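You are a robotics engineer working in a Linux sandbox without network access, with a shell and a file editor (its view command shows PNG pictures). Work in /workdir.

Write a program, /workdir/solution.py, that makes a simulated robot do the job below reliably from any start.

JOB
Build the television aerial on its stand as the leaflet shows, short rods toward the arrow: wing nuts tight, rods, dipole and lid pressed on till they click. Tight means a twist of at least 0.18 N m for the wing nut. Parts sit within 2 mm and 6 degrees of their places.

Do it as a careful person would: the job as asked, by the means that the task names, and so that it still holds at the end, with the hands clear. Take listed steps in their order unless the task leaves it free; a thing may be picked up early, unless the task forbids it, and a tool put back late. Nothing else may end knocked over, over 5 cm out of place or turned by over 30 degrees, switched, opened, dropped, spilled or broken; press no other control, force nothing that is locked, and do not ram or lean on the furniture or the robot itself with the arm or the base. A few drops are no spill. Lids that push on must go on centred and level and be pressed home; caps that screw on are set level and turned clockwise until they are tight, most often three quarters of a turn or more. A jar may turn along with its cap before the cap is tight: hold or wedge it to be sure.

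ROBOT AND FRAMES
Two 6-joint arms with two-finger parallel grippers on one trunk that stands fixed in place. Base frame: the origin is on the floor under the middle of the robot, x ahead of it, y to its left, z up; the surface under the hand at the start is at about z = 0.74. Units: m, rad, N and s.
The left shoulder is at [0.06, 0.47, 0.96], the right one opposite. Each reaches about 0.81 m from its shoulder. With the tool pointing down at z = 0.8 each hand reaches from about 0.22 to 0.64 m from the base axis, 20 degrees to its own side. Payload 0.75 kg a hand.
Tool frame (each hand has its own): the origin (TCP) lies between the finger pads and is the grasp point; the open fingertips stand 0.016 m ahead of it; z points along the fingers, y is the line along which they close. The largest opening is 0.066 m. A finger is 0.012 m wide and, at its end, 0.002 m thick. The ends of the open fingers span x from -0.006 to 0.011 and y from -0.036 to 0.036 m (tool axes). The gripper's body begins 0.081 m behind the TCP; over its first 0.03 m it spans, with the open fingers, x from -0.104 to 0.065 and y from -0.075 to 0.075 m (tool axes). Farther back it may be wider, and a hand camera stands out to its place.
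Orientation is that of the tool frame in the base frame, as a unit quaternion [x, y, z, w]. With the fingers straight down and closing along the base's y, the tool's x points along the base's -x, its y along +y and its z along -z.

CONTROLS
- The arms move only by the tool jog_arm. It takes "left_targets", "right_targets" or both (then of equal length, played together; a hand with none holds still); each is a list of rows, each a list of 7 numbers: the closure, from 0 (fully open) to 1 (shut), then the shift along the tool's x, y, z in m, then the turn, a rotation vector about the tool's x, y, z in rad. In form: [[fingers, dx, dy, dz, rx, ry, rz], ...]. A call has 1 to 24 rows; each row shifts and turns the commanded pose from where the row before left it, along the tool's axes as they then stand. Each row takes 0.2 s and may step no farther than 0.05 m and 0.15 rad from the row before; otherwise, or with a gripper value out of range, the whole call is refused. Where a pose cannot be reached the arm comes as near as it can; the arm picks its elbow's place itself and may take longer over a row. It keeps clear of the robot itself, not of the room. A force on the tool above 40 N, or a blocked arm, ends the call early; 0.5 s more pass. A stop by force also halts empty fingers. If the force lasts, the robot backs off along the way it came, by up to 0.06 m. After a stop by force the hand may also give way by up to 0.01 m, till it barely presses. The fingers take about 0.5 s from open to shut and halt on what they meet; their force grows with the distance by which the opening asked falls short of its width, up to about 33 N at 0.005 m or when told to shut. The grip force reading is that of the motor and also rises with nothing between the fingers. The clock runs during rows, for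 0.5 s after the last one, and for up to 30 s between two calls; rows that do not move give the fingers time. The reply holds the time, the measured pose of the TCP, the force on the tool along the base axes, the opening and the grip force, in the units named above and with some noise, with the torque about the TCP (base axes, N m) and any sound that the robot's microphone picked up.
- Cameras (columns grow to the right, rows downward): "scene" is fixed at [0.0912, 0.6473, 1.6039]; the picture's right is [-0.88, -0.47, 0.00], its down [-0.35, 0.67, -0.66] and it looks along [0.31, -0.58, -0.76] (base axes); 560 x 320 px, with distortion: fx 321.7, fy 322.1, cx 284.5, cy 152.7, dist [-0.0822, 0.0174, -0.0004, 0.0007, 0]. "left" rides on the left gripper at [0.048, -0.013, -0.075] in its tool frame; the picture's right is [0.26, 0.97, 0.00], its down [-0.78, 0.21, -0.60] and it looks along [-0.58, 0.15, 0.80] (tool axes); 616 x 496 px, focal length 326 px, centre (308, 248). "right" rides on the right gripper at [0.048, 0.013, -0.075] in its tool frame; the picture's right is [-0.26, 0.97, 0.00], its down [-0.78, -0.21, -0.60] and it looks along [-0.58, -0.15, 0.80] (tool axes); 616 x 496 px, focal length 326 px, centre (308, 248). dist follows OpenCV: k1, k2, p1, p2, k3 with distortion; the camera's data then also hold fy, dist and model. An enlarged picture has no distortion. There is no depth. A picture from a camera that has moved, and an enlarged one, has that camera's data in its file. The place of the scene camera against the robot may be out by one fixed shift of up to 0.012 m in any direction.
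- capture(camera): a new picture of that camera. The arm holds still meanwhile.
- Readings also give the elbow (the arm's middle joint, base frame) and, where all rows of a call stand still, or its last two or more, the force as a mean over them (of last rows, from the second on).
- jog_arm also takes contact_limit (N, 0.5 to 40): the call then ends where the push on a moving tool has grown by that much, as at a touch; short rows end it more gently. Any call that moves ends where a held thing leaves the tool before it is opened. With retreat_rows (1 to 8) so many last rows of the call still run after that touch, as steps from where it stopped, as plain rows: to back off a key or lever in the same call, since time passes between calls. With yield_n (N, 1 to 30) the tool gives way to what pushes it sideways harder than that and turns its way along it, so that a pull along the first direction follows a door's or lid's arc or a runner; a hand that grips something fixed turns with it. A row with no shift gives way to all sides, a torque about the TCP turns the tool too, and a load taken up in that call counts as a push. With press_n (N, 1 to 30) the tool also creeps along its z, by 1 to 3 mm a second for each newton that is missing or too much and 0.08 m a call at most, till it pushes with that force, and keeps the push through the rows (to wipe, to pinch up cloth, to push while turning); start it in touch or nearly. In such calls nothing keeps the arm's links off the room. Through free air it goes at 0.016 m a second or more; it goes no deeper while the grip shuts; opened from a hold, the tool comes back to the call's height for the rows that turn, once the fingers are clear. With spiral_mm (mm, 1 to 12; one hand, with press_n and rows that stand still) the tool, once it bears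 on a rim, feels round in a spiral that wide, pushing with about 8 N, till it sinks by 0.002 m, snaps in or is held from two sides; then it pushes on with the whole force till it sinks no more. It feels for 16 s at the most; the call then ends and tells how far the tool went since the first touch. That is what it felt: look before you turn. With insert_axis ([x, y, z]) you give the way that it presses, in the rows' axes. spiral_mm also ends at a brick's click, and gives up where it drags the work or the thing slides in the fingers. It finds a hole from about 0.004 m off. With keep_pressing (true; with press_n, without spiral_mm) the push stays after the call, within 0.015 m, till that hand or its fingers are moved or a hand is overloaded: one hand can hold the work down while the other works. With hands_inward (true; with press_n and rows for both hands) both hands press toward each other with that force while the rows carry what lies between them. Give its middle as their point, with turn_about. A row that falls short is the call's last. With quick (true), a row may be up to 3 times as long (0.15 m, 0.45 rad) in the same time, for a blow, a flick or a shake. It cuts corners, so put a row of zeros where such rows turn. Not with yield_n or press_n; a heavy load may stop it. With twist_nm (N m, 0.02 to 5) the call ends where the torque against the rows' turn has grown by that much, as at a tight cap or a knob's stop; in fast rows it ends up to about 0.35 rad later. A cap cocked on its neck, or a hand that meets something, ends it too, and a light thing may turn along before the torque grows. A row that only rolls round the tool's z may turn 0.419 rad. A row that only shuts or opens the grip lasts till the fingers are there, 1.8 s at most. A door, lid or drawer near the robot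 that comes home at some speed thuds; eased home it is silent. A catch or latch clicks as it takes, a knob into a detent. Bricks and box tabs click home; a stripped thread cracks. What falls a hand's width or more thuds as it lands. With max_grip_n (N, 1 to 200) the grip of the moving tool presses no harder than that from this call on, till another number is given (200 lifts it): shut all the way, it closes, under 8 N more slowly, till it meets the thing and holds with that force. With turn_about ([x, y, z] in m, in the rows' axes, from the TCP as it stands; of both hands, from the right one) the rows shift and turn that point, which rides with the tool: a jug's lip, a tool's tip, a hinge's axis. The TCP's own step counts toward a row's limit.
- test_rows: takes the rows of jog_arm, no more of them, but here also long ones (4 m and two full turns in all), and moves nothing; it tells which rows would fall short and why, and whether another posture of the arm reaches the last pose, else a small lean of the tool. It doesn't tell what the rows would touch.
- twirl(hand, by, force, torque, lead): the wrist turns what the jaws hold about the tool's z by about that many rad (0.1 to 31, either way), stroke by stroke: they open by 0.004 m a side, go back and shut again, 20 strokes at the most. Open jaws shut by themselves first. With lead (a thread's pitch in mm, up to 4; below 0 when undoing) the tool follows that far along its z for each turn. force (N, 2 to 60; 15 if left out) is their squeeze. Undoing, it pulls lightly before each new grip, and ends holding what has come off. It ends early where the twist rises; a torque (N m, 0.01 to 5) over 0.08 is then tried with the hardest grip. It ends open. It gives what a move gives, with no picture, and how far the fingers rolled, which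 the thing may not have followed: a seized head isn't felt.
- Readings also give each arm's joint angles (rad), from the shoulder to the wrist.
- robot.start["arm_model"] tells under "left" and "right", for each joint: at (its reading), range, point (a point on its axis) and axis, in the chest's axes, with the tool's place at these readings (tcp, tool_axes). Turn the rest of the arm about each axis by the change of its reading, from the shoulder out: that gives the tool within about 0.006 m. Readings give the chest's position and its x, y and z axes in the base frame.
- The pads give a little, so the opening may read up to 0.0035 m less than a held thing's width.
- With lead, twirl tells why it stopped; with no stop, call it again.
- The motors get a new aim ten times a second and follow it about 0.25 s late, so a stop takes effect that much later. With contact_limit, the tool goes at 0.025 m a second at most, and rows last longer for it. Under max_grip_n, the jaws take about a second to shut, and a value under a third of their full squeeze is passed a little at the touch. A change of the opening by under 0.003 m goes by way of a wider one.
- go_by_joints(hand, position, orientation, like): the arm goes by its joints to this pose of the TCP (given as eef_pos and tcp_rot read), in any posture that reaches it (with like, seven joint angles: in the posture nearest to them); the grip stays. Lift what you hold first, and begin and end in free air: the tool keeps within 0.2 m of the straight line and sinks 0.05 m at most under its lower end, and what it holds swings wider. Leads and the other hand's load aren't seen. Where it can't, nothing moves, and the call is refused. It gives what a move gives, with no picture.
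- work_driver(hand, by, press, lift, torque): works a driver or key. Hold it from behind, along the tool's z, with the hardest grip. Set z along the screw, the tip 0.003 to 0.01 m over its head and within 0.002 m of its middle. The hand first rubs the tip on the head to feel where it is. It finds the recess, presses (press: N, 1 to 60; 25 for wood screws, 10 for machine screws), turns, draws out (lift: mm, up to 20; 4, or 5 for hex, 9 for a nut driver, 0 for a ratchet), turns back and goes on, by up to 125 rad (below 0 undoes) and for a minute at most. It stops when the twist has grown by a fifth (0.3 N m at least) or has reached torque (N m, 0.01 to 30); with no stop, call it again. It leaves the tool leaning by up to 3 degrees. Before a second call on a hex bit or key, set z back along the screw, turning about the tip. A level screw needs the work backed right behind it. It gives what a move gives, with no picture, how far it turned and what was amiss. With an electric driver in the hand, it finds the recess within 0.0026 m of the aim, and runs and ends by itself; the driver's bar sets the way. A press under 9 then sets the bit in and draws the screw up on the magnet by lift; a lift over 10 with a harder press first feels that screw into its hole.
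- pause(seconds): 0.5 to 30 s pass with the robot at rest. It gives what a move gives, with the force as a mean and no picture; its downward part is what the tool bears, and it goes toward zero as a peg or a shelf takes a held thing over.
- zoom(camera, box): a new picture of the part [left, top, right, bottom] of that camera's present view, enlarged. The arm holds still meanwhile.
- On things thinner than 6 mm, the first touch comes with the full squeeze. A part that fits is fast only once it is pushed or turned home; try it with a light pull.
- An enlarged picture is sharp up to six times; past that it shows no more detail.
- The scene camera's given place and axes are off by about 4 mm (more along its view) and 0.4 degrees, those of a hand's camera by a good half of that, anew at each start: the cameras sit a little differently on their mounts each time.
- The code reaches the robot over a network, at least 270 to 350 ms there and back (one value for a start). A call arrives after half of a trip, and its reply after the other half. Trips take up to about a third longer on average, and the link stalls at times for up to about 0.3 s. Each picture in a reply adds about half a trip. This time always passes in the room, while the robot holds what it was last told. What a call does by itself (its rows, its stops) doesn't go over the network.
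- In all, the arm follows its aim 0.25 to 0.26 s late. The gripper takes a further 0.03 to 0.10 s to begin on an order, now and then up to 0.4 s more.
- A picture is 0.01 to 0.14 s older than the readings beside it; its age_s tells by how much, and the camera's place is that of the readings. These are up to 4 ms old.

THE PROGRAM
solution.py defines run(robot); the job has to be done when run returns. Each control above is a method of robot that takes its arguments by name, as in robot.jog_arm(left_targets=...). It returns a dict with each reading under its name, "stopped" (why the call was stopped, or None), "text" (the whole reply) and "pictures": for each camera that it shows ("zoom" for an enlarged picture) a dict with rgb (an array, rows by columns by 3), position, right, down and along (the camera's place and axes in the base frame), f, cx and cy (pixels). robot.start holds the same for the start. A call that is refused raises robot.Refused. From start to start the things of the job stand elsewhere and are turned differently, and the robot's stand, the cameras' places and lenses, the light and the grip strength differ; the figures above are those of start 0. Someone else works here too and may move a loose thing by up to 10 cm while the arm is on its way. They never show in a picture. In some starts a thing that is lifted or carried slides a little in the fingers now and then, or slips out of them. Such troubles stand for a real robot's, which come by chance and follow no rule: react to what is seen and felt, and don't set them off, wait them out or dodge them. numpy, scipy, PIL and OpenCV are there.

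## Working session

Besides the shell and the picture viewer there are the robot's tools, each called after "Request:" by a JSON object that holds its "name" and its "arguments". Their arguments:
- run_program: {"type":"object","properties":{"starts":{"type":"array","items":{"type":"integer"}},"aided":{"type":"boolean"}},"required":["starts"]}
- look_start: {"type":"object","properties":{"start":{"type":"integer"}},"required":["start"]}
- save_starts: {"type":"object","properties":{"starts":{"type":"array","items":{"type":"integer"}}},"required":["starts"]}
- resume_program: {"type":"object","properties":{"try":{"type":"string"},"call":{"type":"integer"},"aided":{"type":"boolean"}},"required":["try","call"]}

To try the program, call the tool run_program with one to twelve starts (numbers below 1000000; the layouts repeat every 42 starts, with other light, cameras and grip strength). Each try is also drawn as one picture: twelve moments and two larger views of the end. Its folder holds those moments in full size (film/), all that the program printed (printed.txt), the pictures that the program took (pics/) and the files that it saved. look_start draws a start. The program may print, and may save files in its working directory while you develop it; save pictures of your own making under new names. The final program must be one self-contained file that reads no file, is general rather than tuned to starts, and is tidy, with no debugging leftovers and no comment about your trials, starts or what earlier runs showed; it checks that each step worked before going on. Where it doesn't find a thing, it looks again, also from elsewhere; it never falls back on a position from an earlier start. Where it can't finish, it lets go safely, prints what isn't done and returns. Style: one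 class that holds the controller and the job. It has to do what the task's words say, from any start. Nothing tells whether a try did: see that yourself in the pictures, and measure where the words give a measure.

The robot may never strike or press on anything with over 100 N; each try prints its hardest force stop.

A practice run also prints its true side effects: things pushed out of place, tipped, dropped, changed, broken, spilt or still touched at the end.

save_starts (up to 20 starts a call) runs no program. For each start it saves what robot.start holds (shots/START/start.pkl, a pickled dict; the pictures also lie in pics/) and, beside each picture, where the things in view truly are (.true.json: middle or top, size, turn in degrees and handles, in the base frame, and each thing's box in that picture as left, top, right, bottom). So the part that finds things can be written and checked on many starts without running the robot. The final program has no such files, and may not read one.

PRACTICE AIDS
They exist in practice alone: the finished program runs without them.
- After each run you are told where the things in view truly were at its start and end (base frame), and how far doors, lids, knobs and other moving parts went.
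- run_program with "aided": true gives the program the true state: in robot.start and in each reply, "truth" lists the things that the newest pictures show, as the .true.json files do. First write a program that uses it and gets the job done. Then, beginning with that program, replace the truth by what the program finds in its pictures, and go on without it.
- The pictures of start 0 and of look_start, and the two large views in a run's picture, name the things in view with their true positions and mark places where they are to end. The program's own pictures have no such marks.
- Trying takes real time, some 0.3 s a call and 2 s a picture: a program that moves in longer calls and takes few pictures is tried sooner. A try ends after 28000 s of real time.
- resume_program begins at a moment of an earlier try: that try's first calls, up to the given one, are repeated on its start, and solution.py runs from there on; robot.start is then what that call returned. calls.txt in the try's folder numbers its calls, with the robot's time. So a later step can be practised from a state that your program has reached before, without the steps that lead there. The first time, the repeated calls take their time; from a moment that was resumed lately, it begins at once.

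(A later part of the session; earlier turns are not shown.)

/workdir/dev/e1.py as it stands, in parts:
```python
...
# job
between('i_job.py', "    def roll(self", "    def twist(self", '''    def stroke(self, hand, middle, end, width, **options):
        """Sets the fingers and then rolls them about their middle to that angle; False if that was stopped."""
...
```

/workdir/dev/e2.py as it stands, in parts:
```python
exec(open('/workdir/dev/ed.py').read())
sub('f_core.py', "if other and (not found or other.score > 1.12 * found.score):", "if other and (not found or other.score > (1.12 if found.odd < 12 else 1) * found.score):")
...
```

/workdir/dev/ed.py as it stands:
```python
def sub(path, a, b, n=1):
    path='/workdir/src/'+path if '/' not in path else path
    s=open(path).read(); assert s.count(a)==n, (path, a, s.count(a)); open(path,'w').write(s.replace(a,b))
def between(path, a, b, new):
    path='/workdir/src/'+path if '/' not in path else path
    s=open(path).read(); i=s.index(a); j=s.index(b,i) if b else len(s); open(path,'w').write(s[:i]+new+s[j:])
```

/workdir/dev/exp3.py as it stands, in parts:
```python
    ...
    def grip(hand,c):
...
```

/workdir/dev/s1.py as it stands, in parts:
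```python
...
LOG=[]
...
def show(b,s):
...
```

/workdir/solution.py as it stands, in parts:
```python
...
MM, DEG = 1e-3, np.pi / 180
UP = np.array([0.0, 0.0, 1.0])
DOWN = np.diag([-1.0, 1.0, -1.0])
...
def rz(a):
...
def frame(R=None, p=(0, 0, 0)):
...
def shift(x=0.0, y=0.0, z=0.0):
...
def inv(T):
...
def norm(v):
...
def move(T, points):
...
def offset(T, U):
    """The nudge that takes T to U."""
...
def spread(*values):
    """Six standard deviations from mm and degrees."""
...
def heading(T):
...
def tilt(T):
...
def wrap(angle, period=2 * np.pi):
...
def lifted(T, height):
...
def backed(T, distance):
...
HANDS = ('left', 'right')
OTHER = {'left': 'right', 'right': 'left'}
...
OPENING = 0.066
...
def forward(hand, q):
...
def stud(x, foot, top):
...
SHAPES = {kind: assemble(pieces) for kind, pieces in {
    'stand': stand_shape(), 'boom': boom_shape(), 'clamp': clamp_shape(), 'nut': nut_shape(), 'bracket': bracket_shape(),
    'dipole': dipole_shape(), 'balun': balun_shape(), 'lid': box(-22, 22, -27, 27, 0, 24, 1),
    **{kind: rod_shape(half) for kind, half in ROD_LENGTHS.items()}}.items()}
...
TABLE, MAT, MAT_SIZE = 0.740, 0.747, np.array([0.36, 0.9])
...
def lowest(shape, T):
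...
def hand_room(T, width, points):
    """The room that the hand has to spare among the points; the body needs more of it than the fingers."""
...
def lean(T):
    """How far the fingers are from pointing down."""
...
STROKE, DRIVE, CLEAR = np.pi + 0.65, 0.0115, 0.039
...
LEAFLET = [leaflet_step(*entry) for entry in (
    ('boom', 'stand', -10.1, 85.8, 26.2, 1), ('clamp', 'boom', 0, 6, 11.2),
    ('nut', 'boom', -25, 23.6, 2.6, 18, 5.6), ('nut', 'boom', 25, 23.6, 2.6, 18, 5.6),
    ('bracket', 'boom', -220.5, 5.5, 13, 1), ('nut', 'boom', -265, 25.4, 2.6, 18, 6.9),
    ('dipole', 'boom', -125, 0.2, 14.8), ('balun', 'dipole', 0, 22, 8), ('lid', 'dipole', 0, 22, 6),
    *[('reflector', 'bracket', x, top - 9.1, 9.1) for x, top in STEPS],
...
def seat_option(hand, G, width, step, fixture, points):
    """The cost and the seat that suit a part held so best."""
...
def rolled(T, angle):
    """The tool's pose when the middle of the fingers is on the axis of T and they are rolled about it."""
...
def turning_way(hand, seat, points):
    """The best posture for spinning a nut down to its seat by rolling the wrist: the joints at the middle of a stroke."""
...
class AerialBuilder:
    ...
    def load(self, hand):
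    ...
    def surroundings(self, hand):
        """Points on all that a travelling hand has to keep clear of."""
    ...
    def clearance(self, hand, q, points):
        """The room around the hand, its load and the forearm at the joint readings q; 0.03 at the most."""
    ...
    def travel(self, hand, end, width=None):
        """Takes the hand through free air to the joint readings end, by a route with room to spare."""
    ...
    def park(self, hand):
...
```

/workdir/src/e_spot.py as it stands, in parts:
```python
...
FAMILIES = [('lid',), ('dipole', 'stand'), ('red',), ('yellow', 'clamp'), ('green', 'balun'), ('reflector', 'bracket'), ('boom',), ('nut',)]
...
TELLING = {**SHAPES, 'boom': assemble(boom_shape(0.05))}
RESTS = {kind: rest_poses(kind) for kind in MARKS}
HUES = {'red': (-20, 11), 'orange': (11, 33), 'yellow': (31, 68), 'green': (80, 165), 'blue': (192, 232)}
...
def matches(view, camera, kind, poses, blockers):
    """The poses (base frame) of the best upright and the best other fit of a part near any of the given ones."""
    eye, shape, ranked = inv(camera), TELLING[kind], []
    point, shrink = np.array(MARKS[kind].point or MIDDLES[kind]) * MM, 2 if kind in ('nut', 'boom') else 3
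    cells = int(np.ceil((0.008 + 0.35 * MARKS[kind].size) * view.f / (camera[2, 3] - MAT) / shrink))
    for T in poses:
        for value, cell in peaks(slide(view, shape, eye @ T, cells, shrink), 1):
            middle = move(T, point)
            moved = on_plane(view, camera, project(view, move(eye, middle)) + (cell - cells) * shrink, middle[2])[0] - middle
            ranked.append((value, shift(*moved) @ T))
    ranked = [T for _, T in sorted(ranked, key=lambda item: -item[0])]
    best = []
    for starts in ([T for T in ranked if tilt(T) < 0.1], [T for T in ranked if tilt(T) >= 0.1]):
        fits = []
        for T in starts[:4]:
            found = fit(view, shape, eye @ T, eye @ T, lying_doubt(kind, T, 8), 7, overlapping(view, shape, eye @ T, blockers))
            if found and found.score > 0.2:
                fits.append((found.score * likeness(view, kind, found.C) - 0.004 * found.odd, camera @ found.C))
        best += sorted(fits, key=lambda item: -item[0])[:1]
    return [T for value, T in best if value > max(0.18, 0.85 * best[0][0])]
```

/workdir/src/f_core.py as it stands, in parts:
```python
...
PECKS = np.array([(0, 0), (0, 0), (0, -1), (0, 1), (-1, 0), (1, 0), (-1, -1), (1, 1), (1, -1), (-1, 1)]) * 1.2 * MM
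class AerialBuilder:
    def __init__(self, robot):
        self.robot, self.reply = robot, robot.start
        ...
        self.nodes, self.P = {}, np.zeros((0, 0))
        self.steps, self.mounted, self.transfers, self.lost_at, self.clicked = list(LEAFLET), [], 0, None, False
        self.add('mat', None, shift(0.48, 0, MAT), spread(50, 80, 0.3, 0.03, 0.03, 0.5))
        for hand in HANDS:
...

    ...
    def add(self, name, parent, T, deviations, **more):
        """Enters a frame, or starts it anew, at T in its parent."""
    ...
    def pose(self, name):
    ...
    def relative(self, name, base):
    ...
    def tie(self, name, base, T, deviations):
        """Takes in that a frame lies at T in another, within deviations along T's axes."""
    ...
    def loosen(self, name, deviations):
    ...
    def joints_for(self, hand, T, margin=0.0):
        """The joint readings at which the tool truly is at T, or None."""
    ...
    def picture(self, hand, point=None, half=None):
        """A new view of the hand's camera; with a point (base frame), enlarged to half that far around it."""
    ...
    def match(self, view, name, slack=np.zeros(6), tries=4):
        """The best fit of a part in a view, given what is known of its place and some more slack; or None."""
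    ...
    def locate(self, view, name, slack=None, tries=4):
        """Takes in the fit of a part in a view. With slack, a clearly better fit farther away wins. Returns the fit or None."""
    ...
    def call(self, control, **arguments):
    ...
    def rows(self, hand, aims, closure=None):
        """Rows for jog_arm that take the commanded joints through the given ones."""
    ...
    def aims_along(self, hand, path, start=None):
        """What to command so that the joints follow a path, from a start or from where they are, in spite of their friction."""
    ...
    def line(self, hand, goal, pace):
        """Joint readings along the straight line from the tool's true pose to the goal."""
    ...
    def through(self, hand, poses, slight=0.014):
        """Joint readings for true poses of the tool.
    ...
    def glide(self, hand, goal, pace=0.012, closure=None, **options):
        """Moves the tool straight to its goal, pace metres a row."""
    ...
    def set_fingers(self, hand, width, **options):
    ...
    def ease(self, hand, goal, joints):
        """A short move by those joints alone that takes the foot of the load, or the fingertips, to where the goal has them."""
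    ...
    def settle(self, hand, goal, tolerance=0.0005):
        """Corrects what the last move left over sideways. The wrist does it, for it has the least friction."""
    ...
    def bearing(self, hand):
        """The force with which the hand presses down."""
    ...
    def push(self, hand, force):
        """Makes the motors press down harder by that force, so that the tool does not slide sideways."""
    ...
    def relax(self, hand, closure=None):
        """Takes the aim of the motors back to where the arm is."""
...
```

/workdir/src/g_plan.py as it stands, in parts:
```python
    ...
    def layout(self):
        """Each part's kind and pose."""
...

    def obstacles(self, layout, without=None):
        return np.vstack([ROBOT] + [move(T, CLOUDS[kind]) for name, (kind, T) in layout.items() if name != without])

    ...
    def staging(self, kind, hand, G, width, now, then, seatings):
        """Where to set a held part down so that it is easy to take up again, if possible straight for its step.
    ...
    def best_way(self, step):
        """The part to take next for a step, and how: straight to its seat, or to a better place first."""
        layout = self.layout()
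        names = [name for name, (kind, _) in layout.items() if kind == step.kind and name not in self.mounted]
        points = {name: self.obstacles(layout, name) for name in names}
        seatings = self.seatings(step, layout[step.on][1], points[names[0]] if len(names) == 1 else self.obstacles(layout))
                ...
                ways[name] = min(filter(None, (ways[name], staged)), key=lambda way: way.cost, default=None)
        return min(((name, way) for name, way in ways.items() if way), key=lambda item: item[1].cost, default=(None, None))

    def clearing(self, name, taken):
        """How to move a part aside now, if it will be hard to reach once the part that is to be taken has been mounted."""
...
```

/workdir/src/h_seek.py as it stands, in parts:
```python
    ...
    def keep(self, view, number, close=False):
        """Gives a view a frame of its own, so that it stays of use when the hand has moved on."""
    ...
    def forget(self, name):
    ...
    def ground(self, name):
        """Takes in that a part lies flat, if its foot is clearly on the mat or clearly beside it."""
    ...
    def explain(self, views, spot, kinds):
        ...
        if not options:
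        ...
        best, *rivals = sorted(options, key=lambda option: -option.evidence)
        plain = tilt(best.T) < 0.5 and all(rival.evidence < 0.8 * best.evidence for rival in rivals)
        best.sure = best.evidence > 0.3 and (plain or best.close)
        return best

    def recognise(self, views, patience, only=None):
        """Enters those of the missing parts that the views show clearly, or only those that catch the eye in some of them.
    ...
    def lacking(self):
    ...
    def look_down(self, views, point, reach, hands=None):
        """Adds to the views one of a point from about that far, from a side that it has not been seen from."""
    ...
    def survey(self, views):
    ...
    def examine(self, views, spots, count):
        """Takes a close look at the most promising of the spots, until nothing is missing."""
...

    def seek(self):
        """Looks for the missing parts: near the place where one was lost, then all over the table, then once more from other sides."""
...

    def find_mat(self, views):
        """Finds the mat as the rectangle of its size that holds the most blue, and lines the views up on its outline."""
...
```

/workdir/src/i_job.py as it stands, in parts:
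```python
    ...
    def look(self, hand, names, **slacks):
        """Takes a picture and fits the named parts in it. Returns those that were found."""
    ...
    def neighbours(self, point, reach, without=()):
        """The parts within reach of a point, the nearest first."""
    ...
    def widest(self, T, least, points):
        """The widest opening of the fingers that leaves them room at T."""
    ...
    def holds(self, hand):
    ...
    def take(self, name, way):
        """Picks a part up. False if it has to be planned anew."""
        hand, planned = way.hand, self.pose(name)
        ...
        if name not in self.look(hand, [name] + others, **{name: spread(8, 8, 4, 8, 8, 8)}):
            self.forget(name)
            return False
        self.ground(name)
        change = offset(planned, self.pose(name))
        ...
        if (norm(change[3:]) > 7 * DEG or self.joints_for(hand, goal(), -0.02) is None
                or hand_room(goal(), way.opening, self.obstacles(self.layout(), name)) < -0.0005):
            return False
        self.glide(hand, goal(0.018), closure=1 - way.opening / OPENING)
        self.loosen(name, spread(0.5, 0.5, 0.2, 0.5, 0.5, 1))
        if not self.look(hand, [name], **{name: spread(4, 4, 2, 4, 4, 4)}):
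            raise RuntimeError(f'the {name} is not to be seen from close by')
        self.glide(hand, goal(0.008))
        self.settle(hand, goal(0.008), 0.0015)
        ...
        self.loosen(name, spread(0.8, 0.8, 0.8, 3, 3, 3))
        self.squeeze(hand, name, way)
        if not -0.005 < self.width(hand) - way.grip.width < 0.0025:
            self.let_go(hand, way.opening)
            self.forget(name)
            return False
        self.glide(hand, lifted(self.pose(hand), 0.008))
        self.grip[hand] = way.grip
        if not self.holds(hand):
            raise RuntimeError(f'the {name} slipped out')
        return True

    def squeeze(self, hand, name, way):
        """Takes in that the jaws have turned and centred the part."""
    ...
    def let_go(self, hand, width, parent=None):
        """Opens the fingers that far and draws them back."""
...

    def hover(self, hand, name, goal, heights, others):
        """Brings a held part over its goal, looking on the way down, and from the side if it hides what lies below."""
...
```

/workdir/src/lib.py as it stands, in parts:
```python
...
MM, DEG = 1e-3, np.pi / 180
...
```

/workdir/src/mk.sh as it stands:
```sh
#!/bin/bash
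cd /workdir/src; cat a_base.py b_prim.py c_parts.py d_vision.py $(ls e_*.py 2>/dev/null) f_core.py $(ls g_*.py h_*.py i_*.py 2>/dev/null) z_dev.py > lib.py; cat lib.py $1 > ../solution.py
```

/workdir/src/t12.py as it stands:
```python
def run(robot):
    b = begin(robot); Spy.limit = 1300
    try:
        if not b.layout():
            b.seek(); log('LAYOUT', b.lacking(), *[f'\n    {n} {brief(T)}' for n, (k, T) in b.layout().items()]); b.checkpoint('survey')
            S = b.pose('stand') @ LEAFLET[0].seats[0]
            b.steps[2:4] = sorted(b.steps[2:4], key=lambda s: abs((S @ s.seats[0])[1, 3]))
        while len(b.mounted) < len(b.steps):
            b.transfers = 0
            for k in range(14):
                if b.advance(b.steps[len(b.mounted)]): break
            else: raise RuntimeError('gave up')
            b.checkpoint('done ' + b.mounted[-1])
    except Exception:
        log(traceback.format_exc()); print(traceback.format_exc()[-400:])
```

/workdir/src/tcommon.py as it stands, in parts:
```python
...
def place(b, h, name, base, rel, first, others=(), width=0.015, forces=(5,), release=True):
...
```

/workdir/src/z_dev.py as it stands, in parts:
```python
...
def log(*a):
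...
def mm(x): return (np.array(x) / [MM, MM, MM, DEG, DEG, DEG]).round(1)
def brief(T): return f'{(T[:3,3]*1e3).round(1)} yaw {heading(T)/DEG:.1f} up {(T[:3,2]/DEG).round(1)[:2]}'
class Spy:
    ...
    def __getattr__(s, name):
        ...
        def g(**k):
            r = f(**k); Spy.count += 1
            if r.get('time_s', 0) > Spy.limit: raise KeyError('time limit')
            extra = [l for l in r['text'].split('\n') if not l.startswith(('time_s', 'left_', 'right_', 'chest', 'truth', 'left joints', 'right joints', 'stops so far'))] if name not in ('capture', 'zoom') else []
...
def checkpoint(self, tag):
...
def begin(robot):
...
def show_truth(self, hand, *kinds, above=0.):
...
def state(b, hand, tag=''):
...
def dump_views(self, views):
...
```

```bash
cd /workdir && cp -r src /workdir/tmp/src_ctx7 && python - <<'EOF'
exec(open('/workdir/dev/ed.py').read())
between('i_job.py', "    def hover(", None, '''    def check_hold(self, hand):
        if not self.holds(hand):
            raise RuntimeError(f'the {self.load(hand)} has slipped out')

    def sight(self, hand, others, slack):
        """Takes a picture of the held part and of the parts it goes on. True if it shows the first of those."""
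        view, name = self.picture(hand), self.load(hand)
        if name and not (self.locate(view, name, slack) or self.locate(view, name, spread(10, 10, 10, 12, 25, 12))):
            raise RuntimeError(f'the {name} is not to be seen in the fingers')
        if others and not self.match(view, others[0]):
            self.loosen('stand', 4 * SLIDING)
        return view if [other for other in others if self.locate(view, other)][:1] == others[:1] else None

    def hover(self, hand, goal, heights, others):
        """Brings a held part over its goal, looking on the way down, and from the side if it hides what lies below."""
        name, heights = self.load(hand), [h for h in heights if self.joints_for(hand, goal(h), 0.02) is not None]
        if not heights:
            raise RuntimeError(f'the place for the {name} is out of reach')
        sides, seen = (0.03, -0.03, 0) if name == 'boom' and others else (0, 0.025, -0.025), False
        for side in sides:
            if self.joints_for(hand, goal(heights[0]) @ shift(y=side), 0.02) is not None:
                self.travel(hand, self.joints_for(hand, goal(heights[0]) @ shift(y=side)))
                self.check_hold(hand)
                seen = self.sight(hand, others, spread(6, 6, 6, 8, 8, 8)) or seen
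                log('   doubt', others and mm(self.doubt(name, others[0])))  # dev
                if not others or (seen and name != 'boom' and self.doubt(name, others[0])[:2].max() < 0.0008):
                    break
        if not seen:
            self.shifted = True
            raise RuntimeError(f'the {others[0]} is not where it was')
        if side:
            self.travel(hand, self.joints_for(hand, goal(heights[0])))
        for height in heights[1:]:
            self.glide(hand, goal(height))
            self.check_hold(hand)
            self.sight(hand, others, spread(3, 3, 3, 5, 5, 5))

    def set_down(self, hand):
        """Sets the held part down on its stage, or on the best free place."""
        name, stage = self.load(hand), self.stage
        kind, now = self.nodes[name].kind, self.obstacles(self.layout(), name)
        self.stage, self.mountable = None, False
        if stage is None:
            step = next(step for step in self.steps[len(self.mounted):] if step.kind == kind)
            seatings = self.seatings(step, self.pose(step.on), now) if step is self.steps[len(self.mounted)] else []
            stage = self.staging(kind, hand, inv(self.nodes[name].T), self.grip[hand].width, now, now, seatings)
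        if stage is None:
            raise RuntimeError(f'there is no free place for the {name}')
        def goal(height):
            return lifted(stage.T, height + MAT - lowest(SHAPES[kind], stage.T)) @ inv(self.nodes[name].T)
        self.hover(hand, goal, (0.015,), [])
        self.glide(hand, goal(0.004))
        self.glide(hand, goal(-0.002), 0.003)
        self.let_go(hand, self.grip[hand].width + 0.008)
        self.transfers += 1
        if tilt(inv(stage.T) @ stage.lands) > 0.05 or tilt(stage.lands) > 0.1:
            self.forget(name)
        else:
            self.nodes[name].T = frame(rz(heading(self.pose(name))), (*self.pose(name)[:2, 3], stage.lands[2, 3]))

    # ---- screwing
    def stroke(self, hand, middle, end, width, **options):
        """Sets the fingers and then rolls them about their middle to that angle. Returns why that was stopped, if it was.

        Only open fingers are brought back on their line: what holds others off it would fling them the other way."""
        start = offset(middle, self.pose(hand))[5]
        path = self.through(hand, [rolled(middle, a) for a in np.linspace(start, end, int(abs(end - start) / 0.4) + 2)], np.inf)
        aims = [self.aim[hand]] + self.aims_along(hand, path[1:], None if self.width(hand) > CLEAR - 0.005 else path[0])
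        return self.call('jog_arm', **self.rows(hand, aims, 1 - width / OPENING), quick=True, **options)['stopped']

    def twist(self, hand):
        """The torque with which the wrist turns clockwise."""
        return -float(self.pose(hand)[:3, 2] @ self.reply[hand + '_ft_torque'])

    def find_nut(self, view, name, step):
        """Looks for a nut on its stud. Returns how far it is above its seat, or None."""
        seat, fits, doubt = lifted(step.seats[0], -step.thread), [], spread(0.8, 0.8, 2.5, 1, 1, 12)
        for height, yaw in itertools.product((0.001, 0.0045), np.arange(6) * np.pi / 6):
            T = seat @ frame(rz(yaw), (0, 0, height))
            self.add(name, step.on, T, doubt)
            fits.append((self.match(view, name, tries=0), T))
        found, T = max(fits, key=lambda item: item[0].score if item[0] else 0)
        self.add(name, step.on, T, doubt)
        return offset(seat, self.nodes[name].T)[2] if found and self.locate(view, name, tries=0) else None

    def spin(self, hand, name, middle):
        """Turns a nut by its wings, half a turn a stroke. True if it has become tight."""
        angle = lambda: offset(middle, self.pose(hand))[5]
        self.stroke(hand, middle, wrap(heading(inv(middle) @ self.pose(name) @ frame(DOWN)), np.pi), CLEAR)
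        for k in range(22):
            if angle() > STROKE / 2 - 0.3:
                self.stroke(hand, middle, angle() - STROKE, CLEAR)
                state(self, hand, f'   back off {mm(offset(rolled(middle, angle()), self.pose(hand)))}')  # dev
            stopped = self.stroke(hand, middle, STROKE / 2, DRIVE, twist_nm=0.25)
            state(self, hand, f'stroke {k} twist {self.twist(hand):.2f} off {mm(offset(rolled(middle, angle()), self.pose(hand)))}')  # dev
            if norm(offset(rolled(middle, angle()), self.pose(hand))[:2]) > 0.007:
                return False
            while stopped and 'torque' in stopped and angle() < STROKE / 2 + 0.1:
                self.stroke(hand, middle, angle() + 0.16, DRIVE)
                state(self, hand, f'tighten twist {self.twist(hand):.2f} at {angle():.2f} off {mm(offset(rolled(middle, angle()), self.pose(hand)))}')  # dev
                if self.twist(hand) > 0.42:
                    return True
        return False

    def screw(self, name, step):
        """Screws a nut that sits on its stud down till it is tight. False if it has come off."""
        seat, tight = lambda: (self.pose(step.on) @ lifted(step.seats[0], -step.thread))[:3, 3], False
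        others = self.fixture(step, seat())
        way = min(filter(None, (turning_way(hand, seat(), self.obstacles(self.layout(), name)) for hand in HANDS)), key=lambda way: way.cost)
        hand, planned = way.hand, seat()
        log('SCREW', name, hand, 'cost', round(way.cost, 1), 'room', round(way.room * 1e3, 1), 'lean', round(lean(way.T) / DEG))  # dev
        middle = lambda: shift(*(seat() - planned)) @ way.T
        goal = lambda back=0.0: backed(rolled(middle(), 0), back)
        self.park(OTHER[hand])
        for _ in range(5):
            self.travel(hand, self.joints_for(hand, goal(0.03)), CLEAR)
            self.loosen('stand', 3 * SLIDING)
            view = self.sight(hand, others, None)
            if view is None:
                self.shifted = True
                raise RuntimeError(f'the {step.on} is not where it was')
            height = self.find_nut(view, name, step)
            log('NUT', name, height and round(height * 1e3, 1), tight); show_truth(self, hand, 'nut', 'stand')  # dev
            if height is None or (tight and height < 0.0025):
                return height is not None
            self.glide(hand, goal(0.012))
            self.look(hand, others + [name])
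            self.glide(hand, goal(0.003))
            self.settle(hand, goal(0.003), 0.001)
            self.glide(hand, goal())
            tight = self.spin(hand, name, middle())
            self.relax(hand)
            self.set_fingers(hand, CLEAR)
            self.glide(hand, backed(self.pose(hand), 0.03))
        raise RuntimeError(f'the {name} does not get tight')

    # ---- mounting
    def fixture(self, step, point):
        """The parts by which the place of a step is told."""
        near = [name for name in self.neighbours(point, 0.05) if name in self.mounted or name == 'stand']
        return [step.on] + [name for name in near if name != step.on][:3]

    def lower(self, hand, goal, height, first):
        """Lowers a held part step by step until it bears on something, or is below its seat.

        Near a touch the shoulder does it: whether that sticks or slips, the part stays on its line."""
        stalls = 0
        while stalls < 3 and height() > -0.005:
            before = height()
            if 0.005 < before < first - 0.006:
                self.glide(hand, goal(max(before - 0.009, 0.002)))
            else:
                self.ease(hand, goal(min(before - 0.003, max(first - 0.002, before - 0.005))), [1, 3, 4, 5])
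            state(self, hand, f'lower {mm(offset(goal(0) @ self.nodes[self.load(hand)].T, self.pose(self.load(hand))))}')  # dev
            stalls = stalls + 1 if before - height() < 0.001 else 0
            if self.bearing(hand) > 7 or self.clicked:
                return

    def press(self, hand):
        """Presses down harder and harder until there is a click."""
        for _ in range(8):
            if self.clicked or self.bearing(hand) > 24:
                return
            self.push(hand, 4)
            state(self, hand, 'push')  # dev

    def insert(self, hand, step, seat, others):
        """Brings a part that hovers over its seat down on it. Where it is blocked, it tries the places round about.

        A nut drops so little that it is first set beside the hole, to feel how high the stud is."""
        name, tip = self.load(hand), self.tip(hand)
        height = lambda: offset(self.pose(step.on) @ seat, self.pose(name))[2]
        level = lambda: move(forward(hand, self.q[hand]), tip)[2]
        beside = [0.005 * (inv(self.pose(step.on) @ seat) @ self.pose(hand))[:2, 1]] if step.thread else []
        rim, self.clicked = None, False
        for k, aside in enumerate(beside + list(PECKS)):
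            goal = lambda z: self.pose(step.on) @ seat @ shift(*aside, z) @ inv(self.nodes[name].T)
            self.settle(hand, goal(step.first + 0.005), 0.001 if beside and not k else 0.0005)
            self.lower(hand, goal, height, step.first)
            if step.clicks and (k or height() < step.first - 0.003):
                self.press(hand)
            log('PECK', name, aside * 1e3, mm(offset(self.pose(step.on) @ seat, self.pose(name))), self.clicked, rim and round((rim - level()) * 1e3, 1)); show_truth(self, hand, step.kind, above=0.8)  # dev
            rim = rim or level()
            if self.clicked or (rim - level() > 0.0014 if step.thread else height() < (0.001 if step.clicks else 0.0055)):
                return
            if abs(height() - step.first) < 0.005 and not step.clicks:
                D = self.relative(name, step.on)[0]
                self.tie(name, step.on, lifted(D, step.first - height()), spread(1e3, 1e3, 0.5 if step.thread else 1.5, 1e3, 1e3, 1e3))
            self.relax(hand)
            self.glide(hand, lifted(self.pose(hand), step.first + 0.008 - min(height(), step.first)))
            self.check_hold(hand)
            self.glide(hand, self.pose(step.on) @ seat @ shift(z=step.first + 0.006) @ inv(self.nodes[name].T))
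            self.loosen('stand', SLIDING / 2)
            self.loosen(name, spread(0.3, 0.3, 0.3, 1, 1, 0.5))
            self.sight(hand, others, spread(3, 3, 3, 5, 5, 5))
        raise RuntimeError(f'the {name} does not go on')

    def mount(self, hand, step):
        """Puts the held part on its seat and lets go of it."""
        name, width = self.load(hand), self.grip[hand].width
        others, points = self.fixture(step, (self.pose(step.on) @ step.seats[0])[:3, 3]), self.obstacles(self.layout(), name)
        cost, seat = seat_option(hand, inv(self.nodes[name].T), width, step, self.pose(step.on), points)
        log('mount', name, hand, 'cost', round(cost, 1), others)  # dev
        if cost == np.inf:
            cost, seat = seat_option(hand, self.grip[hand].G, width, step, self.pose(step.on), points)
        def goal(height):
            return lifted(self.pose(step.on) @ seat, height) @ inv(self.nodes[name].T)
        self.loosen('stand', SLIDING)
        self.hover(hand, goal, step.first + np.array([0.025, 0.007]), others)
        log('   doubt', mm(self.doubt(name, step.on)), 'lean', round(lean(self.pose(hand)) / DEG), 'room', hand_room(goal(0), width, self.obstacles(self.layout(), name)), 'in hand', mm(offset(inv(self.grip[hand].G), self.nodes[name].T)))  # dev
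        self.checkpoint('hover ' + name)  # dev
        self.mountable = False
        if self.joints_for(hand, goal(0), -0.02) is None or hand_room(goal(0), width, self.obstacles(self.layout(), name)) < -0.004:
            raise RuntimeError(f'the {name} sits badly in the fingers')
        self.insert(hand, step, seat, others)
        self.placed = Rec(name=name, hand=hand, seat=seat, clicked=self.clicked)
        self.let_go(hand, width + 0.008, step.on)
        self.checkpoint('set ' + name)  # dev

    def seated(self, placed, step):
        """Looks whether a part that was let go sits on its seat."""
        hand, name = placed.hand, placed.name
        others = self.fixture(step, (self.pose(step.on) @ placed.seat)[:3, 3])
        self.set_fingers(hand, self.widest(self.pose(hand), self.grip[hand].width + 0.008, self.obstacles(self.layout())))
        self.add(name, step.on, placed.seat, spread(1, 1, 2, 2, 2, 2))
        self.loosen('stand', 2 * SLIDING)
        found = self.look(hand, others + [name], **{name: spread(4, 4, 6, 6, 6, 6)})
        off = offset(placed.seat, self.nodes[name].T)
        log('PLACED', name, name in found, mm(off), placed.clicked); show_truth(self, hand, step.kind, above=0.8)  # dev
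        return placed.clicked or (name in found and norm(off[:2]) < 0.003 and off[2] < 0.005 and norm(off[3:]) < 6 * DEG)

    def secure(self, step):
        """Finishes the step whose part was let go on its seat, or notes that the part has come off."""
        placed = self.placed
        done = self.screw(placed.name, step) if step.thread else self.seated(placed, step)
        self.placed = None
        if not done:
            self.forget(placed.name)
            raise RuntimeError(f'the {placed.name} has not stayed on its seat')
        if not step.thread:
            self.tie(placed.name, step.on, placed.seat, spread(0.4, 0.4, 0.4, 0.7, 0.7, 0.7))
        self.mounted.append(placed.name)
        self.checkpoint('done ' + placed.name)  # dev

    # ---- the job
    def fetch(self, step):
        """Takes up a part for a step, or one that has to be moved first."""
        name, way = self.best_way(step)
        if way is None:
            self.forget(name)
            raise RuntimeError(f'there is no way to take the {name}')
        log('WAY', name, way.hand, round(way.cost, 1), 'staged' if way.stage else 'direct', way.skew)  # dev
        for other in self.layout() if way.stage is None else ():
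            aside = other not in self.mounted + ['stand', name] and self.cleared.count(other) < 3 and self.clearing(other, name)
            if aside:
                name, way = other, aside
                self.cleared.append(other)
                log('CLEARING', name, way.hand, way.skew)  # dev
                break
        self.stage, self.mountable = way.stage, way.stage is None
        self.take(name, way)

    def advance(self, step):
        """Takes the next action toward a step."""
        hand = next(filter(self.load, HANDS), None)
        if hand and not self.holds(hand):
            self.forget(self.load(hand))
        elif self.shifted:
            self.find_stand()
        elif hand and self.mountable:
            self.mount(hand, step)
        elif hand:
            self.set_down(hand)
        elif self.placed:
            self.secure(step)
        elif self.lost_at is not None or not self.loose(step.kind):
            self.seek(step.kind)
        else:
            self.fetch(step)

    def withdraw(self):
        """Takes each hand straight up from whatever it may touch."""
        for hand in HANDS:
            if self.clearance(hand, self.q[hand], self.surroundings(hand)) < 0.01:
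                self.relax(hand)
                for goal in (lifted(self.pose(hand), 0.025), backed(self.pose(hand), 0.025)):
                    if self.joints_for(hand, goal) is not None:
                        self.glide(hand, goal)
                        break

    def attempt(self, action, *arguments):
        """Does an action; after a setback the hands draw back. True if it went well."""
        try:
            action(*arguments)
            return True
        except Exception as setback:
            log('SETBACK', repr(setback), '' if type(setback) is RuntimeError else traceback.format_exc())  # dev
            print('setback:', setback)
            if action != self.withdraw:
                self.attempt(self.withdraw)
            return False

    def complete(self, step):
        """Keeps at a step until it is done, or has gone wrong too often."""
        count, setbacks, self.transfers = len(self.mounted), 0, 0
        for _ in range(60):
            setbacks += not self.attempt(self.advance, step)
            if len(self.mounted) > count or setbacks > 8:
                break
        return len(self.mounted) > count
''')
sub('i_job.py', """        if not self.holds(hand):
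            raise RuntimeError(f'the {name} slipped out')
        return True
""", """        self.check_hold(hand)
""")
sub('i_job.py', '"""Picks a part up. False if it has to be planned anew."""', '"""Picks a part up, unless it turns out to lie otherwise than was thought."""')
sub('i_job.py', """            self.forget(name)
            return False
        self.ground(name)""", """            return self.forget(name)
        self.ground(name)""")
sub('i_job.py', """< -0.0005):
            return False
""", """< -0.0005):
            return
""")
sub('i_job.py', """        if not self.look(hand, [name], **{name: spread(4, 4, 2, 4, 4, 4)}):
            raise""", """        if not self.look(hand, [name], **{name: spread(4, 4, 2, 4, 4, 4)}):
            self.forget(name)
            raise""")
sub('i_job.py', """        self.squeeze(hand, name, way)
        if not -0.005 < self.width(hand) - way.grip.width < 0.0025:
            self.let_go(hand, way.opening)
            self.forget(name)
            return False
        self.glide(hand, lifted(self.pose(hand), 0.008))
        self.grip[hand] = way.grip
""", """        self.squeeze(hand, name, way)
        self.grip[hand] = way.grip
        if not -0.005 < self.width(hand) - way.grip.width < 0.0025:
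            self.let_go(hand, way.opening)
            self.forget(name)
            way.grip.cost += 1
            raise RuntimeError(f'the fingers have missed the {name}')
        self.glide(hand, lifted(self.pose(hand), 0.008))
""")
sub('f_core.py', "        self.steps, self.mounted, self.transfers, self.lost_at, self.clicked = list(LEAFLET), [], 0, None, False\n",
"""        self.steps, self.mounted, self.cleared, self.transfers = list(LEAFLET), [], [], 0
        self.stage = self.placed = self.lost_at = None
        self.mountable = self.shifted = self.clicked = False
""")
sub('f_core.py', "PECKS = ", "SLIDING = spread(1, 1, 0.1, 0.03, 0.03, 0.3)\nPECKS = ")
sub('g_plan.py', """    def obstacles(""", """    def loose(self, kind):
        \"\"\"The parts of a kind whose place is known and that are yet to be mounted.\"\"\"
        return [name for name, node in self.nodes.items() if node.kind == kind and name not in self.mounted]

    def obstacles(""")
sub('g_plan.py', """        layout = self.layout()
        names = [name for name, (kind, _) in layout.items() if kind == step.kind and name not in self.mounted]
""", """        layout, names = self.layout(), self.loose(step.kind)
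""")
sub('g_plan.py', "default=(None, None))", "default=(names[0], None))")
between('h_seek.py', "    def seek(self):", "    def find_mat", '''    def seek(self, kind=None):
        """Looks for the missing parts: near the place where one was lost, and if that yields none of the kind that is needed,
        all over the table and once more from other sides."""
        views, place, self.lost_at = [], self.lost_at, None
        if place is not None:
            for _ in range(2):
                self.look_down(views, np.append(place[:2], MAT), 0.3)
            self.examine(views, self.recognise(views, 6), 2)
        for _ in range(2):
            if self.lacking() and not (kind and self.loose(kind)):
                self.survey(views)
                if not self.layout():
                    self.find_mat(views)
                self.dump_views(views)  # dev
                self.examine(views, self.recognise(views, 10), 8)
        if kind and not self.loose(kind):
            raise RuntimeError(f'no {kind} is to be found')

    def find_stand(self):
        """Looks for the stand after it has been pushed out of its place."""
        views, self.shifted = [], False
        self.loosen('stand', spread(25, 25, 0.1, 0.03, 0.03, 6))
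        for _ in range(2):
            self.look_down(views, self.pose('stand')[:3, 3], 0.33)
        for view, name in itertools.product(views, ['stand'] + self.mounted[:1]):
            self.locate(view, name, tries=10)

''')
open('/workdir/src/t12.py','w').write('''def run(robot):
    b = begin(robot); Spy.limit = LIMIT
    for k, v in dict(cleared=[], stage=None, placed=None, mountable=True, shifted=False).items(): vars(b).setdefault(k, v)
    try:
        if not b.layout():
            b.seek(); log('LAYOUT', b.lacking(), *[f'\\n    {n} {brief(T)}' for n, (k, T) in b.layout().items()]); b.checkpoint('survey')
            S = b.pose('stand') @ LEAFLET[0].seats[0]
            b.steps[2:4] = sorted(b.steps[2:4], key=lambda s: abs((S @ s.seats[0])[1, 3]))
        while len(b.mounted) < min(len(b.steps), UPTO):
            if not b.complete(b.steps[len(b.mounted)]): log('GAVE UP'); break
    except BaseException:
        log(traceback.format_exc()); print(traceback.format_exc()[-400:])
LIMIT, UPTO = 1300, 99
''')
sub('z_dev.py', "raise KeyError('time limit')", "raise SystemExit('time limit')")
EOF
./src/mk.sh t12.py && python -c "
import solution" && python -m pyflakes solution.py 2>/dev/null | head
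```

```text
(no output)
```

```bash
cd /workdir && cat dev/s1.py; grep -n "boom" runs/032_start3/log.txt | head -20; grep -n "spot\|accepted" runs/032_start3/log.txt | grep -i boom; grep -h "accepted boom" runs/0[23]*/log.txt tmp/o1 tmp/o2 2>/dev/null | cut -c1-150
```

```text
import sys
exec(open('/workdir/src/lib.py').read())
LOG=[]
def log(*a): LOG.append(' '.join(map(str,a)))
AerialBuilder.trace_fit=lambda *a: None
def load(n):
    d=pickle.load(open(f'/workdir/runs/026_start{n}/survey.pkl','rb')); b=AerialBuilder(Rec(start=d['start'])); T=[]
    for t in [t for s in d['shots'] for t in s['truth']]:
        if t['name'] in KINDS and not any(t['name']==y['name'] and norm(np.subtract(t['centre'],y['centre']))<0.01 for y in T): T.append(t)
    return b,d['shots'],T
def show(b,s):
    b.note_joints(s['hand'],s['q']); b.reply={**b.reply,s['hand']+'_gripper_width':s['width']}
    return b.view_of(s['hand'],dict(rgb=s['rgb'],f=s['f'],cx=s['c'][0]+.5,cy=s['c'][1]+.5))
def centre(kind,T):
    c=SHAPES[kind].corners; return move(T,(c.min(0)+c.max(0))/2)
if __name__=='__main__':
    for n in map(int,sys.argv[1:]):
        b,shots,T=load(n); t0=time.process_time(); LOG.clear()
        views=[b.keep(show(b,s),i) for i,s in enumerate(shots)]; b.find_mat(views); left=b.recognise(views,10); log('LEFT',[(s.place[:2]*1e3).astype(int).tolist() for s in [s for s in left if any(map(b.missing,s.kinds))][:12]]); L=b.layout(); bad=[]; errs=[]
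        for t in T:
            k=KINDS[t['name']]
            d,P=min([(norm(centre(k,P)-t['centre']),P) for kk,P in L.values() if kk==k] or [(9,np.eye(4))],key=lambda x:x[0])
            yaw=abs(wrap(heading(P)-t['yaw']*DEG,np.pi if k not in('boom','stand','bracket') else 2*np.pi))/DEG
            if d>0.02 or (yaw>8 and t['tilt']<30) or abs(tilt(P)/DEG-t['tilt'])>10: bad.append(f"{k} {t['centre'][:2]} t{t['tilt']}: d{d*1e3:.0f} y{yaw:.0f} t{tilt(P)/DEG:.0f}")
            else: errs.append(d*1e3)
        print(n,f'{time.process_time()-t0:.0f}s found',len(L),f'doubt {mm(b.doubt("lid"))[:2]} err {np.mean(errs):.1f} max {np.max(errs):.1f}',bad,[m for k in MARKS for m in b.missing(k)],((b.pose('mat')[:2,3]-b.pose('stand')[:2,3])*1e3).round(),flush=True)
        open(f'/workdir/tmp/s1_{n}.log','w').write('\n'.join(LOG))
        ims=[]
        for v in views: ims.append(overlay(v,[(SHAPES[k],inv(b.pose(v.camera))@P,v.fingers,(0,0,255)) for k,P in L.values()]))
        cv2.imwrite(f'/workdir/tmp/s1_{n}.jpg',np.vstack([np.hstack(ims[i:i+4]) for i in (0,4,8)]))
127:[29]   spot [643. 121.] view 1 1.25 ['boom -0.30 t3']
130:[29]   spot [ 276. -119.] view 6 1.06 ['boom 0.24 t1']
131:[29]   spot [ 291. -106.] view 6 1.05 ['boom 0.46 t3']
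132:[29]   fit boom ok score 0.63 odd 0.1 share 1.00 away [-0.1 -0.3  1.1  0.5  0.1  0. ]
133:[29]   fit boom ok score 0.73 odd 1.2 share 0.60 away [-0.2 -0.6  2.2 -0.1 -0.4 -0.2]
134:[29]   fit boom ok score 0.59 odd 3.0 share 1.00 away [ 0.  -0.1  1.  -0.3 -1.  -0.4]
135:[29]   fit boom ok score 0.67 odd 2.2 share 1.00 away [ 0.4 -0.6  0.6  0.4  0.5  0. ]
136:[29] accepted boom 0.46 [283.1  20.9 747.4] yaw 90.7 up [-0.1  2.4] 3 low 735
179:    boom [283.3  21.6 747.5] yaw 90.4 up [-0.1  1.3] 
185:[33] WAY boom left 1.2 direct (0, 0)
198:[40] WAY boom left 1.2 direct (0, 0)
214:[60] WAY boom left 1.2 direct (0, 0)
216:[63]   fit boom ok score 0.77 odd 1.9 share 1.00 away [ 0.5 -1.2  1.3 -0.3 -1.1 -0.7]
217:[63]   wide boom ok score 0.78 odd 0.3 share 1.00 away [ 0.6 -1.7  1.5 -2.1 -1.2 -0.7]
220:[63] take boom left change [ 0.5 -0.1 -0.3  0.1 -1.2 -0.9] opening 0.029 lean 16
221:[65]   fit boom ok score 0.73 odd 0.2 share 1.00 away [ 0.2 -0.1  0.  -0.1 -0.1  0. ]
222:[65]   wide boom ok score 0.73 odd 0.1 share 1.00 away [ 0.2 -0.3 -0.1 -1.1 -0.   0. ]
227:[70] mount boom left cost 1.7 ['stand']
229:[74]   fit boom ok score 0.66 odd 2.1 share 1.00 away [-0.7 -0.3 -1.  -1.4  1.6 -0.2]
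230:[74]   wide boom ok score 0.64 odd 0.3 share 1.00 away [-0.7 -0.9 -1.  -3.7  1.7 -0.2]
127:[29]   spot [643. 121.] view 1 1.25 ['boom -0.30 t3']
130:[29]   spot [ 276. -119.] view 6 1.06 ['boom 0.24 t1']
131:[29]   spot [ 291. -106.] view 6 1.05 ['boom 0.46 t3']
136:[29] accepted boom 0.46 [283.1  20.9 747.4] yaw 90.7 up [-0.1  2.4] 3 low 735
[30] accepted boom 0.75 [289.2 118.7 748. ] yaw -89.8 up [-0.5 -0.2] 3 low 747
[29] accepted boom 1.03 [329.8  85.8 748.3] yaw -90.7 up [-0.5  0. ] 3 low 748
[29] accepted boom 1.07 [335.3  25.1 747.2] yaw -90.1 up [ 4.9 -0.3] 4 low 745
[30] accepted boom 0.79 [288.5 118.7 748. ] yaw -89.8 up [-0.4 -0.4] 3 low 746
[29] accepted boom 0.95 [283.   21.8 747.9] yaw -90.1 up [-0.5 -0.1] 3 low 748
[30] accepted boom 0.76 [287.7 123.5 747.2] yaw -89.5 up [-0.5 -0.2] 3 low 746
[29] accepted boom 0.46 [283.1  20.9 747.4] yaw 90.7 up [-0.1  2.4] 3 low 735
[29] accepted boom 0.86 [342.8  79.4 747.8] yaw -89.9 up [ 4.6 -0.3] 3 low 745
[29] accepted boom 1.04 [331.8  83.2 748.3] yaw -91.0 up [-0.3  0.2] 3 low 747
```

```bash
cd /workdir && python - <<'EOF'
exec(open('/workdir/dev/ed.py').read())
sub('e_spot.py', """        best += sorted(fits, key=lambda item: -item[0])[:1]
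    return [T for value, T in best if value > max(0.18, 0.85 * best[0][0])]
""", """        best += sorted(fits, key=lambda item: -item[0])[:1]
    poses = [T for value, T in best if value > max(0.18, 0.85 * best[0][0])]
    return [T @ frame(rz(a), (x * MM, 0, 0)) for T in poses for x, a in (BOOM_TWINS if kind == 'boom' else [(0, 0)])]
""")
sub('e_spot.py', "RESTS = {", "BOOM_TWINS = [(0, 0), (55, 0), (-55, 0), (0, np.pi), (26, np.pi), (55, np.pi), (-55, np.pi)]\nRESTS = {")
sub('e_spot.py', '''    """The poses (base frame) of the best upright and the best other fit of a part near any of the given ones."""''',
'''    """The poses (base frame) of the best upright and the best other fit of a part near any of the given ones;
    for the boom, also those in which its row of holes looks alike."""''')
sub('h_seek.py', "        best.sure = best.evidence > 0.3 and (plain or best.close)\n", "        best.sure = best.evidence > (0.55 if best.kind == 'boom' else 0.3) and (plain or best.close)\n")
EOF
cat > dev/s10.py <<'EOF'
import sys
exec(open('/workdir/dev/s1.py').read().split("if __name__")[0])
FAMILIES[:]=[f for f in FAMILIES if f!=('nut',)]
for r in sys.argv[1:]:
    d=pickle.load(open(f'/workdir/runs/{r}/survey.pkl','rb')); b=AerialBuilder(Rec(start=d['start'])); LOG.clear(); t0=time.process_time()
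    views=[b.keep(show(b,s),i) for i,s in enumerate(d['shots'][:12])]; b.find_mat(views); b.recognise(views,10)
    print(r,f'{time.process_time()-t0:.0f}s',*[l for l in LOG if 'boom' in l],sep='\n   ',flush=True)
EOF
./src/mk.sh t12.py; export OMP_NUM_THREADS=1 OPENBLAS_NUM_THREADS=1; python dev/s10.py 032_start3 032_start2 032_start4 032_start6 026_start0 026_start1 026_start7 > tmp/o1 2>&1 & python dev/s10.py 026_start9 026_start10 026_start12 026_start13 026_start14 026_start16 026_start19 > tmp/o2 2>&1; wait; cat tmp/o1 tmp/o2
```

```text
032_start3
   58s
     spot [645. 122.] view 1 1.25 ['boom -0.29 t4', 'boom -0.42 t4', 'boom -0.25 t4', 'boom -0.29 t4', 'boom -0.34 t4', 'boom -0.41 t4', 'boom -0.21 t4']
     spot [ 276. -118.] view 6 1.06 ['boom 0.22 t1', 'boom 0.22 t1', 'boom 0.02 t1', 'boom -0.11 t1', 'boom -0.20 t1', 'boom -0.04 t1', 'boom -0.32 t1']
     spot [ 291. -105.] view 6 1.05 ['boom 0.45 t3', 'boom 0.09 t3', 'boom 0.34 t3', 'boom 0.90 t3', 'boom -0.15 t3', 'boom 0.17 t3', 'boom 0.31 t3']
   accepted boom 0.9 [283.9  22.5 747.7] yaw -90.1 up [-0.6 -0.1] 3 low 747
032_start2
   42s
     spot [277. 209.] view 2 1.3 ['boom 0.76 t2', 'boom 0.33 t2', 'boom 0.22 t2', 'boom 0.27 t2', 'boom -0.13 t2', 'boom 0.22 t2', 'boom 0.07 t2']
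   accepted boom 0.76 [286.1 125.7 748.5] yaw -89.8 up [-0.4 -0.4] 3 low 746
032_start4
   51s
     spot [335. 184.] view 2 1.12 ['boom 0.87 t2', 'boom 0.10 t2', 'boom 0.34 t2', 'boom 0.38 t2', 'boom -0.11 t2', 'boom 0.14 t2', 'boom 0.11 t2']
   accepted boom 0.87 [340.9  74.1 747.2] yaw -90.2 up [ 4.6 -0.2] 3 low 746
032_start6
   53s
     spot [326. 198.] view 2 1.12 ['boom 1.04 t4', 'boom 0.21 t4', 'boom 0.43 t4', 'boom 0.57 t4', 'boom -0.10 t4', 'boom 0.12 t4', 'boom 0.36 t4']
   accepted boom 1.04 [331.5  82.5 748.2] yaw -91.0 up [-0.4  0.1] 3 low 748
026_start0
   45s
     spot [ 323. -184.] view 8 0.95 ['boom 0.58 t4', 'boom 0.14 t4', 'boom 0.13 t4', 'boom 0.27 t4', 'boom -0.05 t4', 'boom 0.11 t4', 'boom 0.01 t4']
   accepted boom 0.58 [332.7 -16.5 749.7] yaw -91.2 up [ 8.5 -0.3] 3 low 748
026_start1
   54s
     spot [328. 163.] view 2 0.95 ['boom 1.03 t2', 'boom 0.26 t2', 'boom 0.15 t2', 'boom 0.54 t2', 'boom -0.08 t2', 'boom 0.27 t2', 'boom 0.11 t2']
   accepted boom 1.03 [334.8  23.6 747.3] yaw -90.3 up [ 2.7 -0.1] 4 low 746
026_start7
   45s
     spot [327. 212.] view 2 1.03 ['boom 0.88 t1', 'boom 0.22 t1', 'boom 0.37 t1', 'boom 0.32 t1', 'boom -0.07 t1', 'boom 0.20 t1', 'boom 0.21 t1']
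   accepted boom 0.88 [334.2  80.7 748.2] yaw -89.5 up [ 5.  -0.1] 3 low 747
026_start9
   48s
     spot [639. 112.] view 1 1.18 ['boom -0.10 t2', 'boom -0.16 t2', 'boom -0.08 t2', 'boom -0.09 t2', 'boom -0.15 t2', 'boom -0.19 t2', 'boom -0.08 t2']
     spot [271. 174.] view 2 1.13 ['boom 0.88 t1', 'boom 0.24 t1', 'boom 0.28 t1', 'boom 0.39 t1', 'boom -0.12 t1', 'boom 0.11 t1', 'boom 0.14 t1']
   accepted boom 0.88 [263.5  36.1 748.2] yaw 90.0 up [-0.4  0.4] 3 low 746
026_start10
   43s
     spot [339. -16.] view 6 1.03 ['boom 1.09 t1', 'boom 0.28 t1', 'boom 0.25 t1', 'boom 0.54 t1', 'boom -0.10 t1', 'boom 0.19 t1', 'boom 0.02 t1']
   accepted boom 1.09 [331.6  27.8 748.7] yaw -90.2 up [ 3.9 -0.5] 4 low 746
026_start12
   42s
     spot [288. 216.] view 2 1.0 ['boom 0.60 t1', 'boom 0.47 t1', 'boom 0.14 t1', 'boom 0.13 t1', 'boom -0.07 t1', 'boom 0.33 t1', 'boom 0.10 t1']
   accepted boom 0.6 [283.4  78.5 750.8] yaw -89.4 up [-0.3 -0. ] 2 low 751
026_start13
   55s
     spot [269. 189.] view 2 1.41 ['boom 1.02 t1', 'boom 0.44 t1', 'boom 0.25 t1', 'boom 0.47 t1', 'boom -0.08 t1', 'boom 0.22 t1', 'boom 0.01 t1']
   accepted boom 1.02 [277.3 132.5 748.7] yaw -90.0 up [-0.7 -0.2] 3 low 747
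026_start14
   41s
     spot [ 328. -198.] view 8 0.94 ['boom 0.64 t4', 'boom 0.20 t4', 'boom 0.11 t4', 'boom 0.43 t4', 'boom -0.03 t4', 'boom 0.18 t4', 'boom 0.04 t4']
   accepted boom 0.64 [336.5 -28.6 749.2] yaw -90.2 up [5.1 0.1] 2 low 748
026_start16
   42s
     spot [ 322. -221.] view 8 1.08 ['boom 0.87 t3', 'boom 0.27 t3', 'boom 0.17 t3', 'boom 0.34 t3', 'boom -0.08 t3', 'boom 0.18 t3', 'boom 0.06 t3']
   accepted boom 0.87 [331.5 -75.5 749.1] yaw -90.6 up [ 1.4 -0.6] 4 low 746
026_start19
   55s
     spot [328. 187.] view 2 1.09 ['boom 1.04 t4', 'boom 0.28 t4', 'boom 0.46 t4', 'boom 0.46 t4', 'boom -0.08 t4', 'boom 0.13 t4', 'boom 0.30 t4']
   accepted boom 1.04 [334.9  74.8 747.4] yaw -89.8 up [ 4.6 -0.3] 3 low 745
```

```bash
cd /workdir && python - <<'EOF'
exec(open('/workdir/dev/ed.py').read())
sub('h_seek.py', "all(rival.evidence < 0.8 * best.evidence for rival in rivals)", "all(rival.evidence < (0.65 if best.kind == 'boom' else 0.8) * best.evidence for rival in rivals)")
sub('t12.py', "LIMIT, UPTO = 1300, 99", "LIMIT, UPTO = 1000, 99")
EOF
./src/mk.sh t12.py
```

```text
(no output)
```

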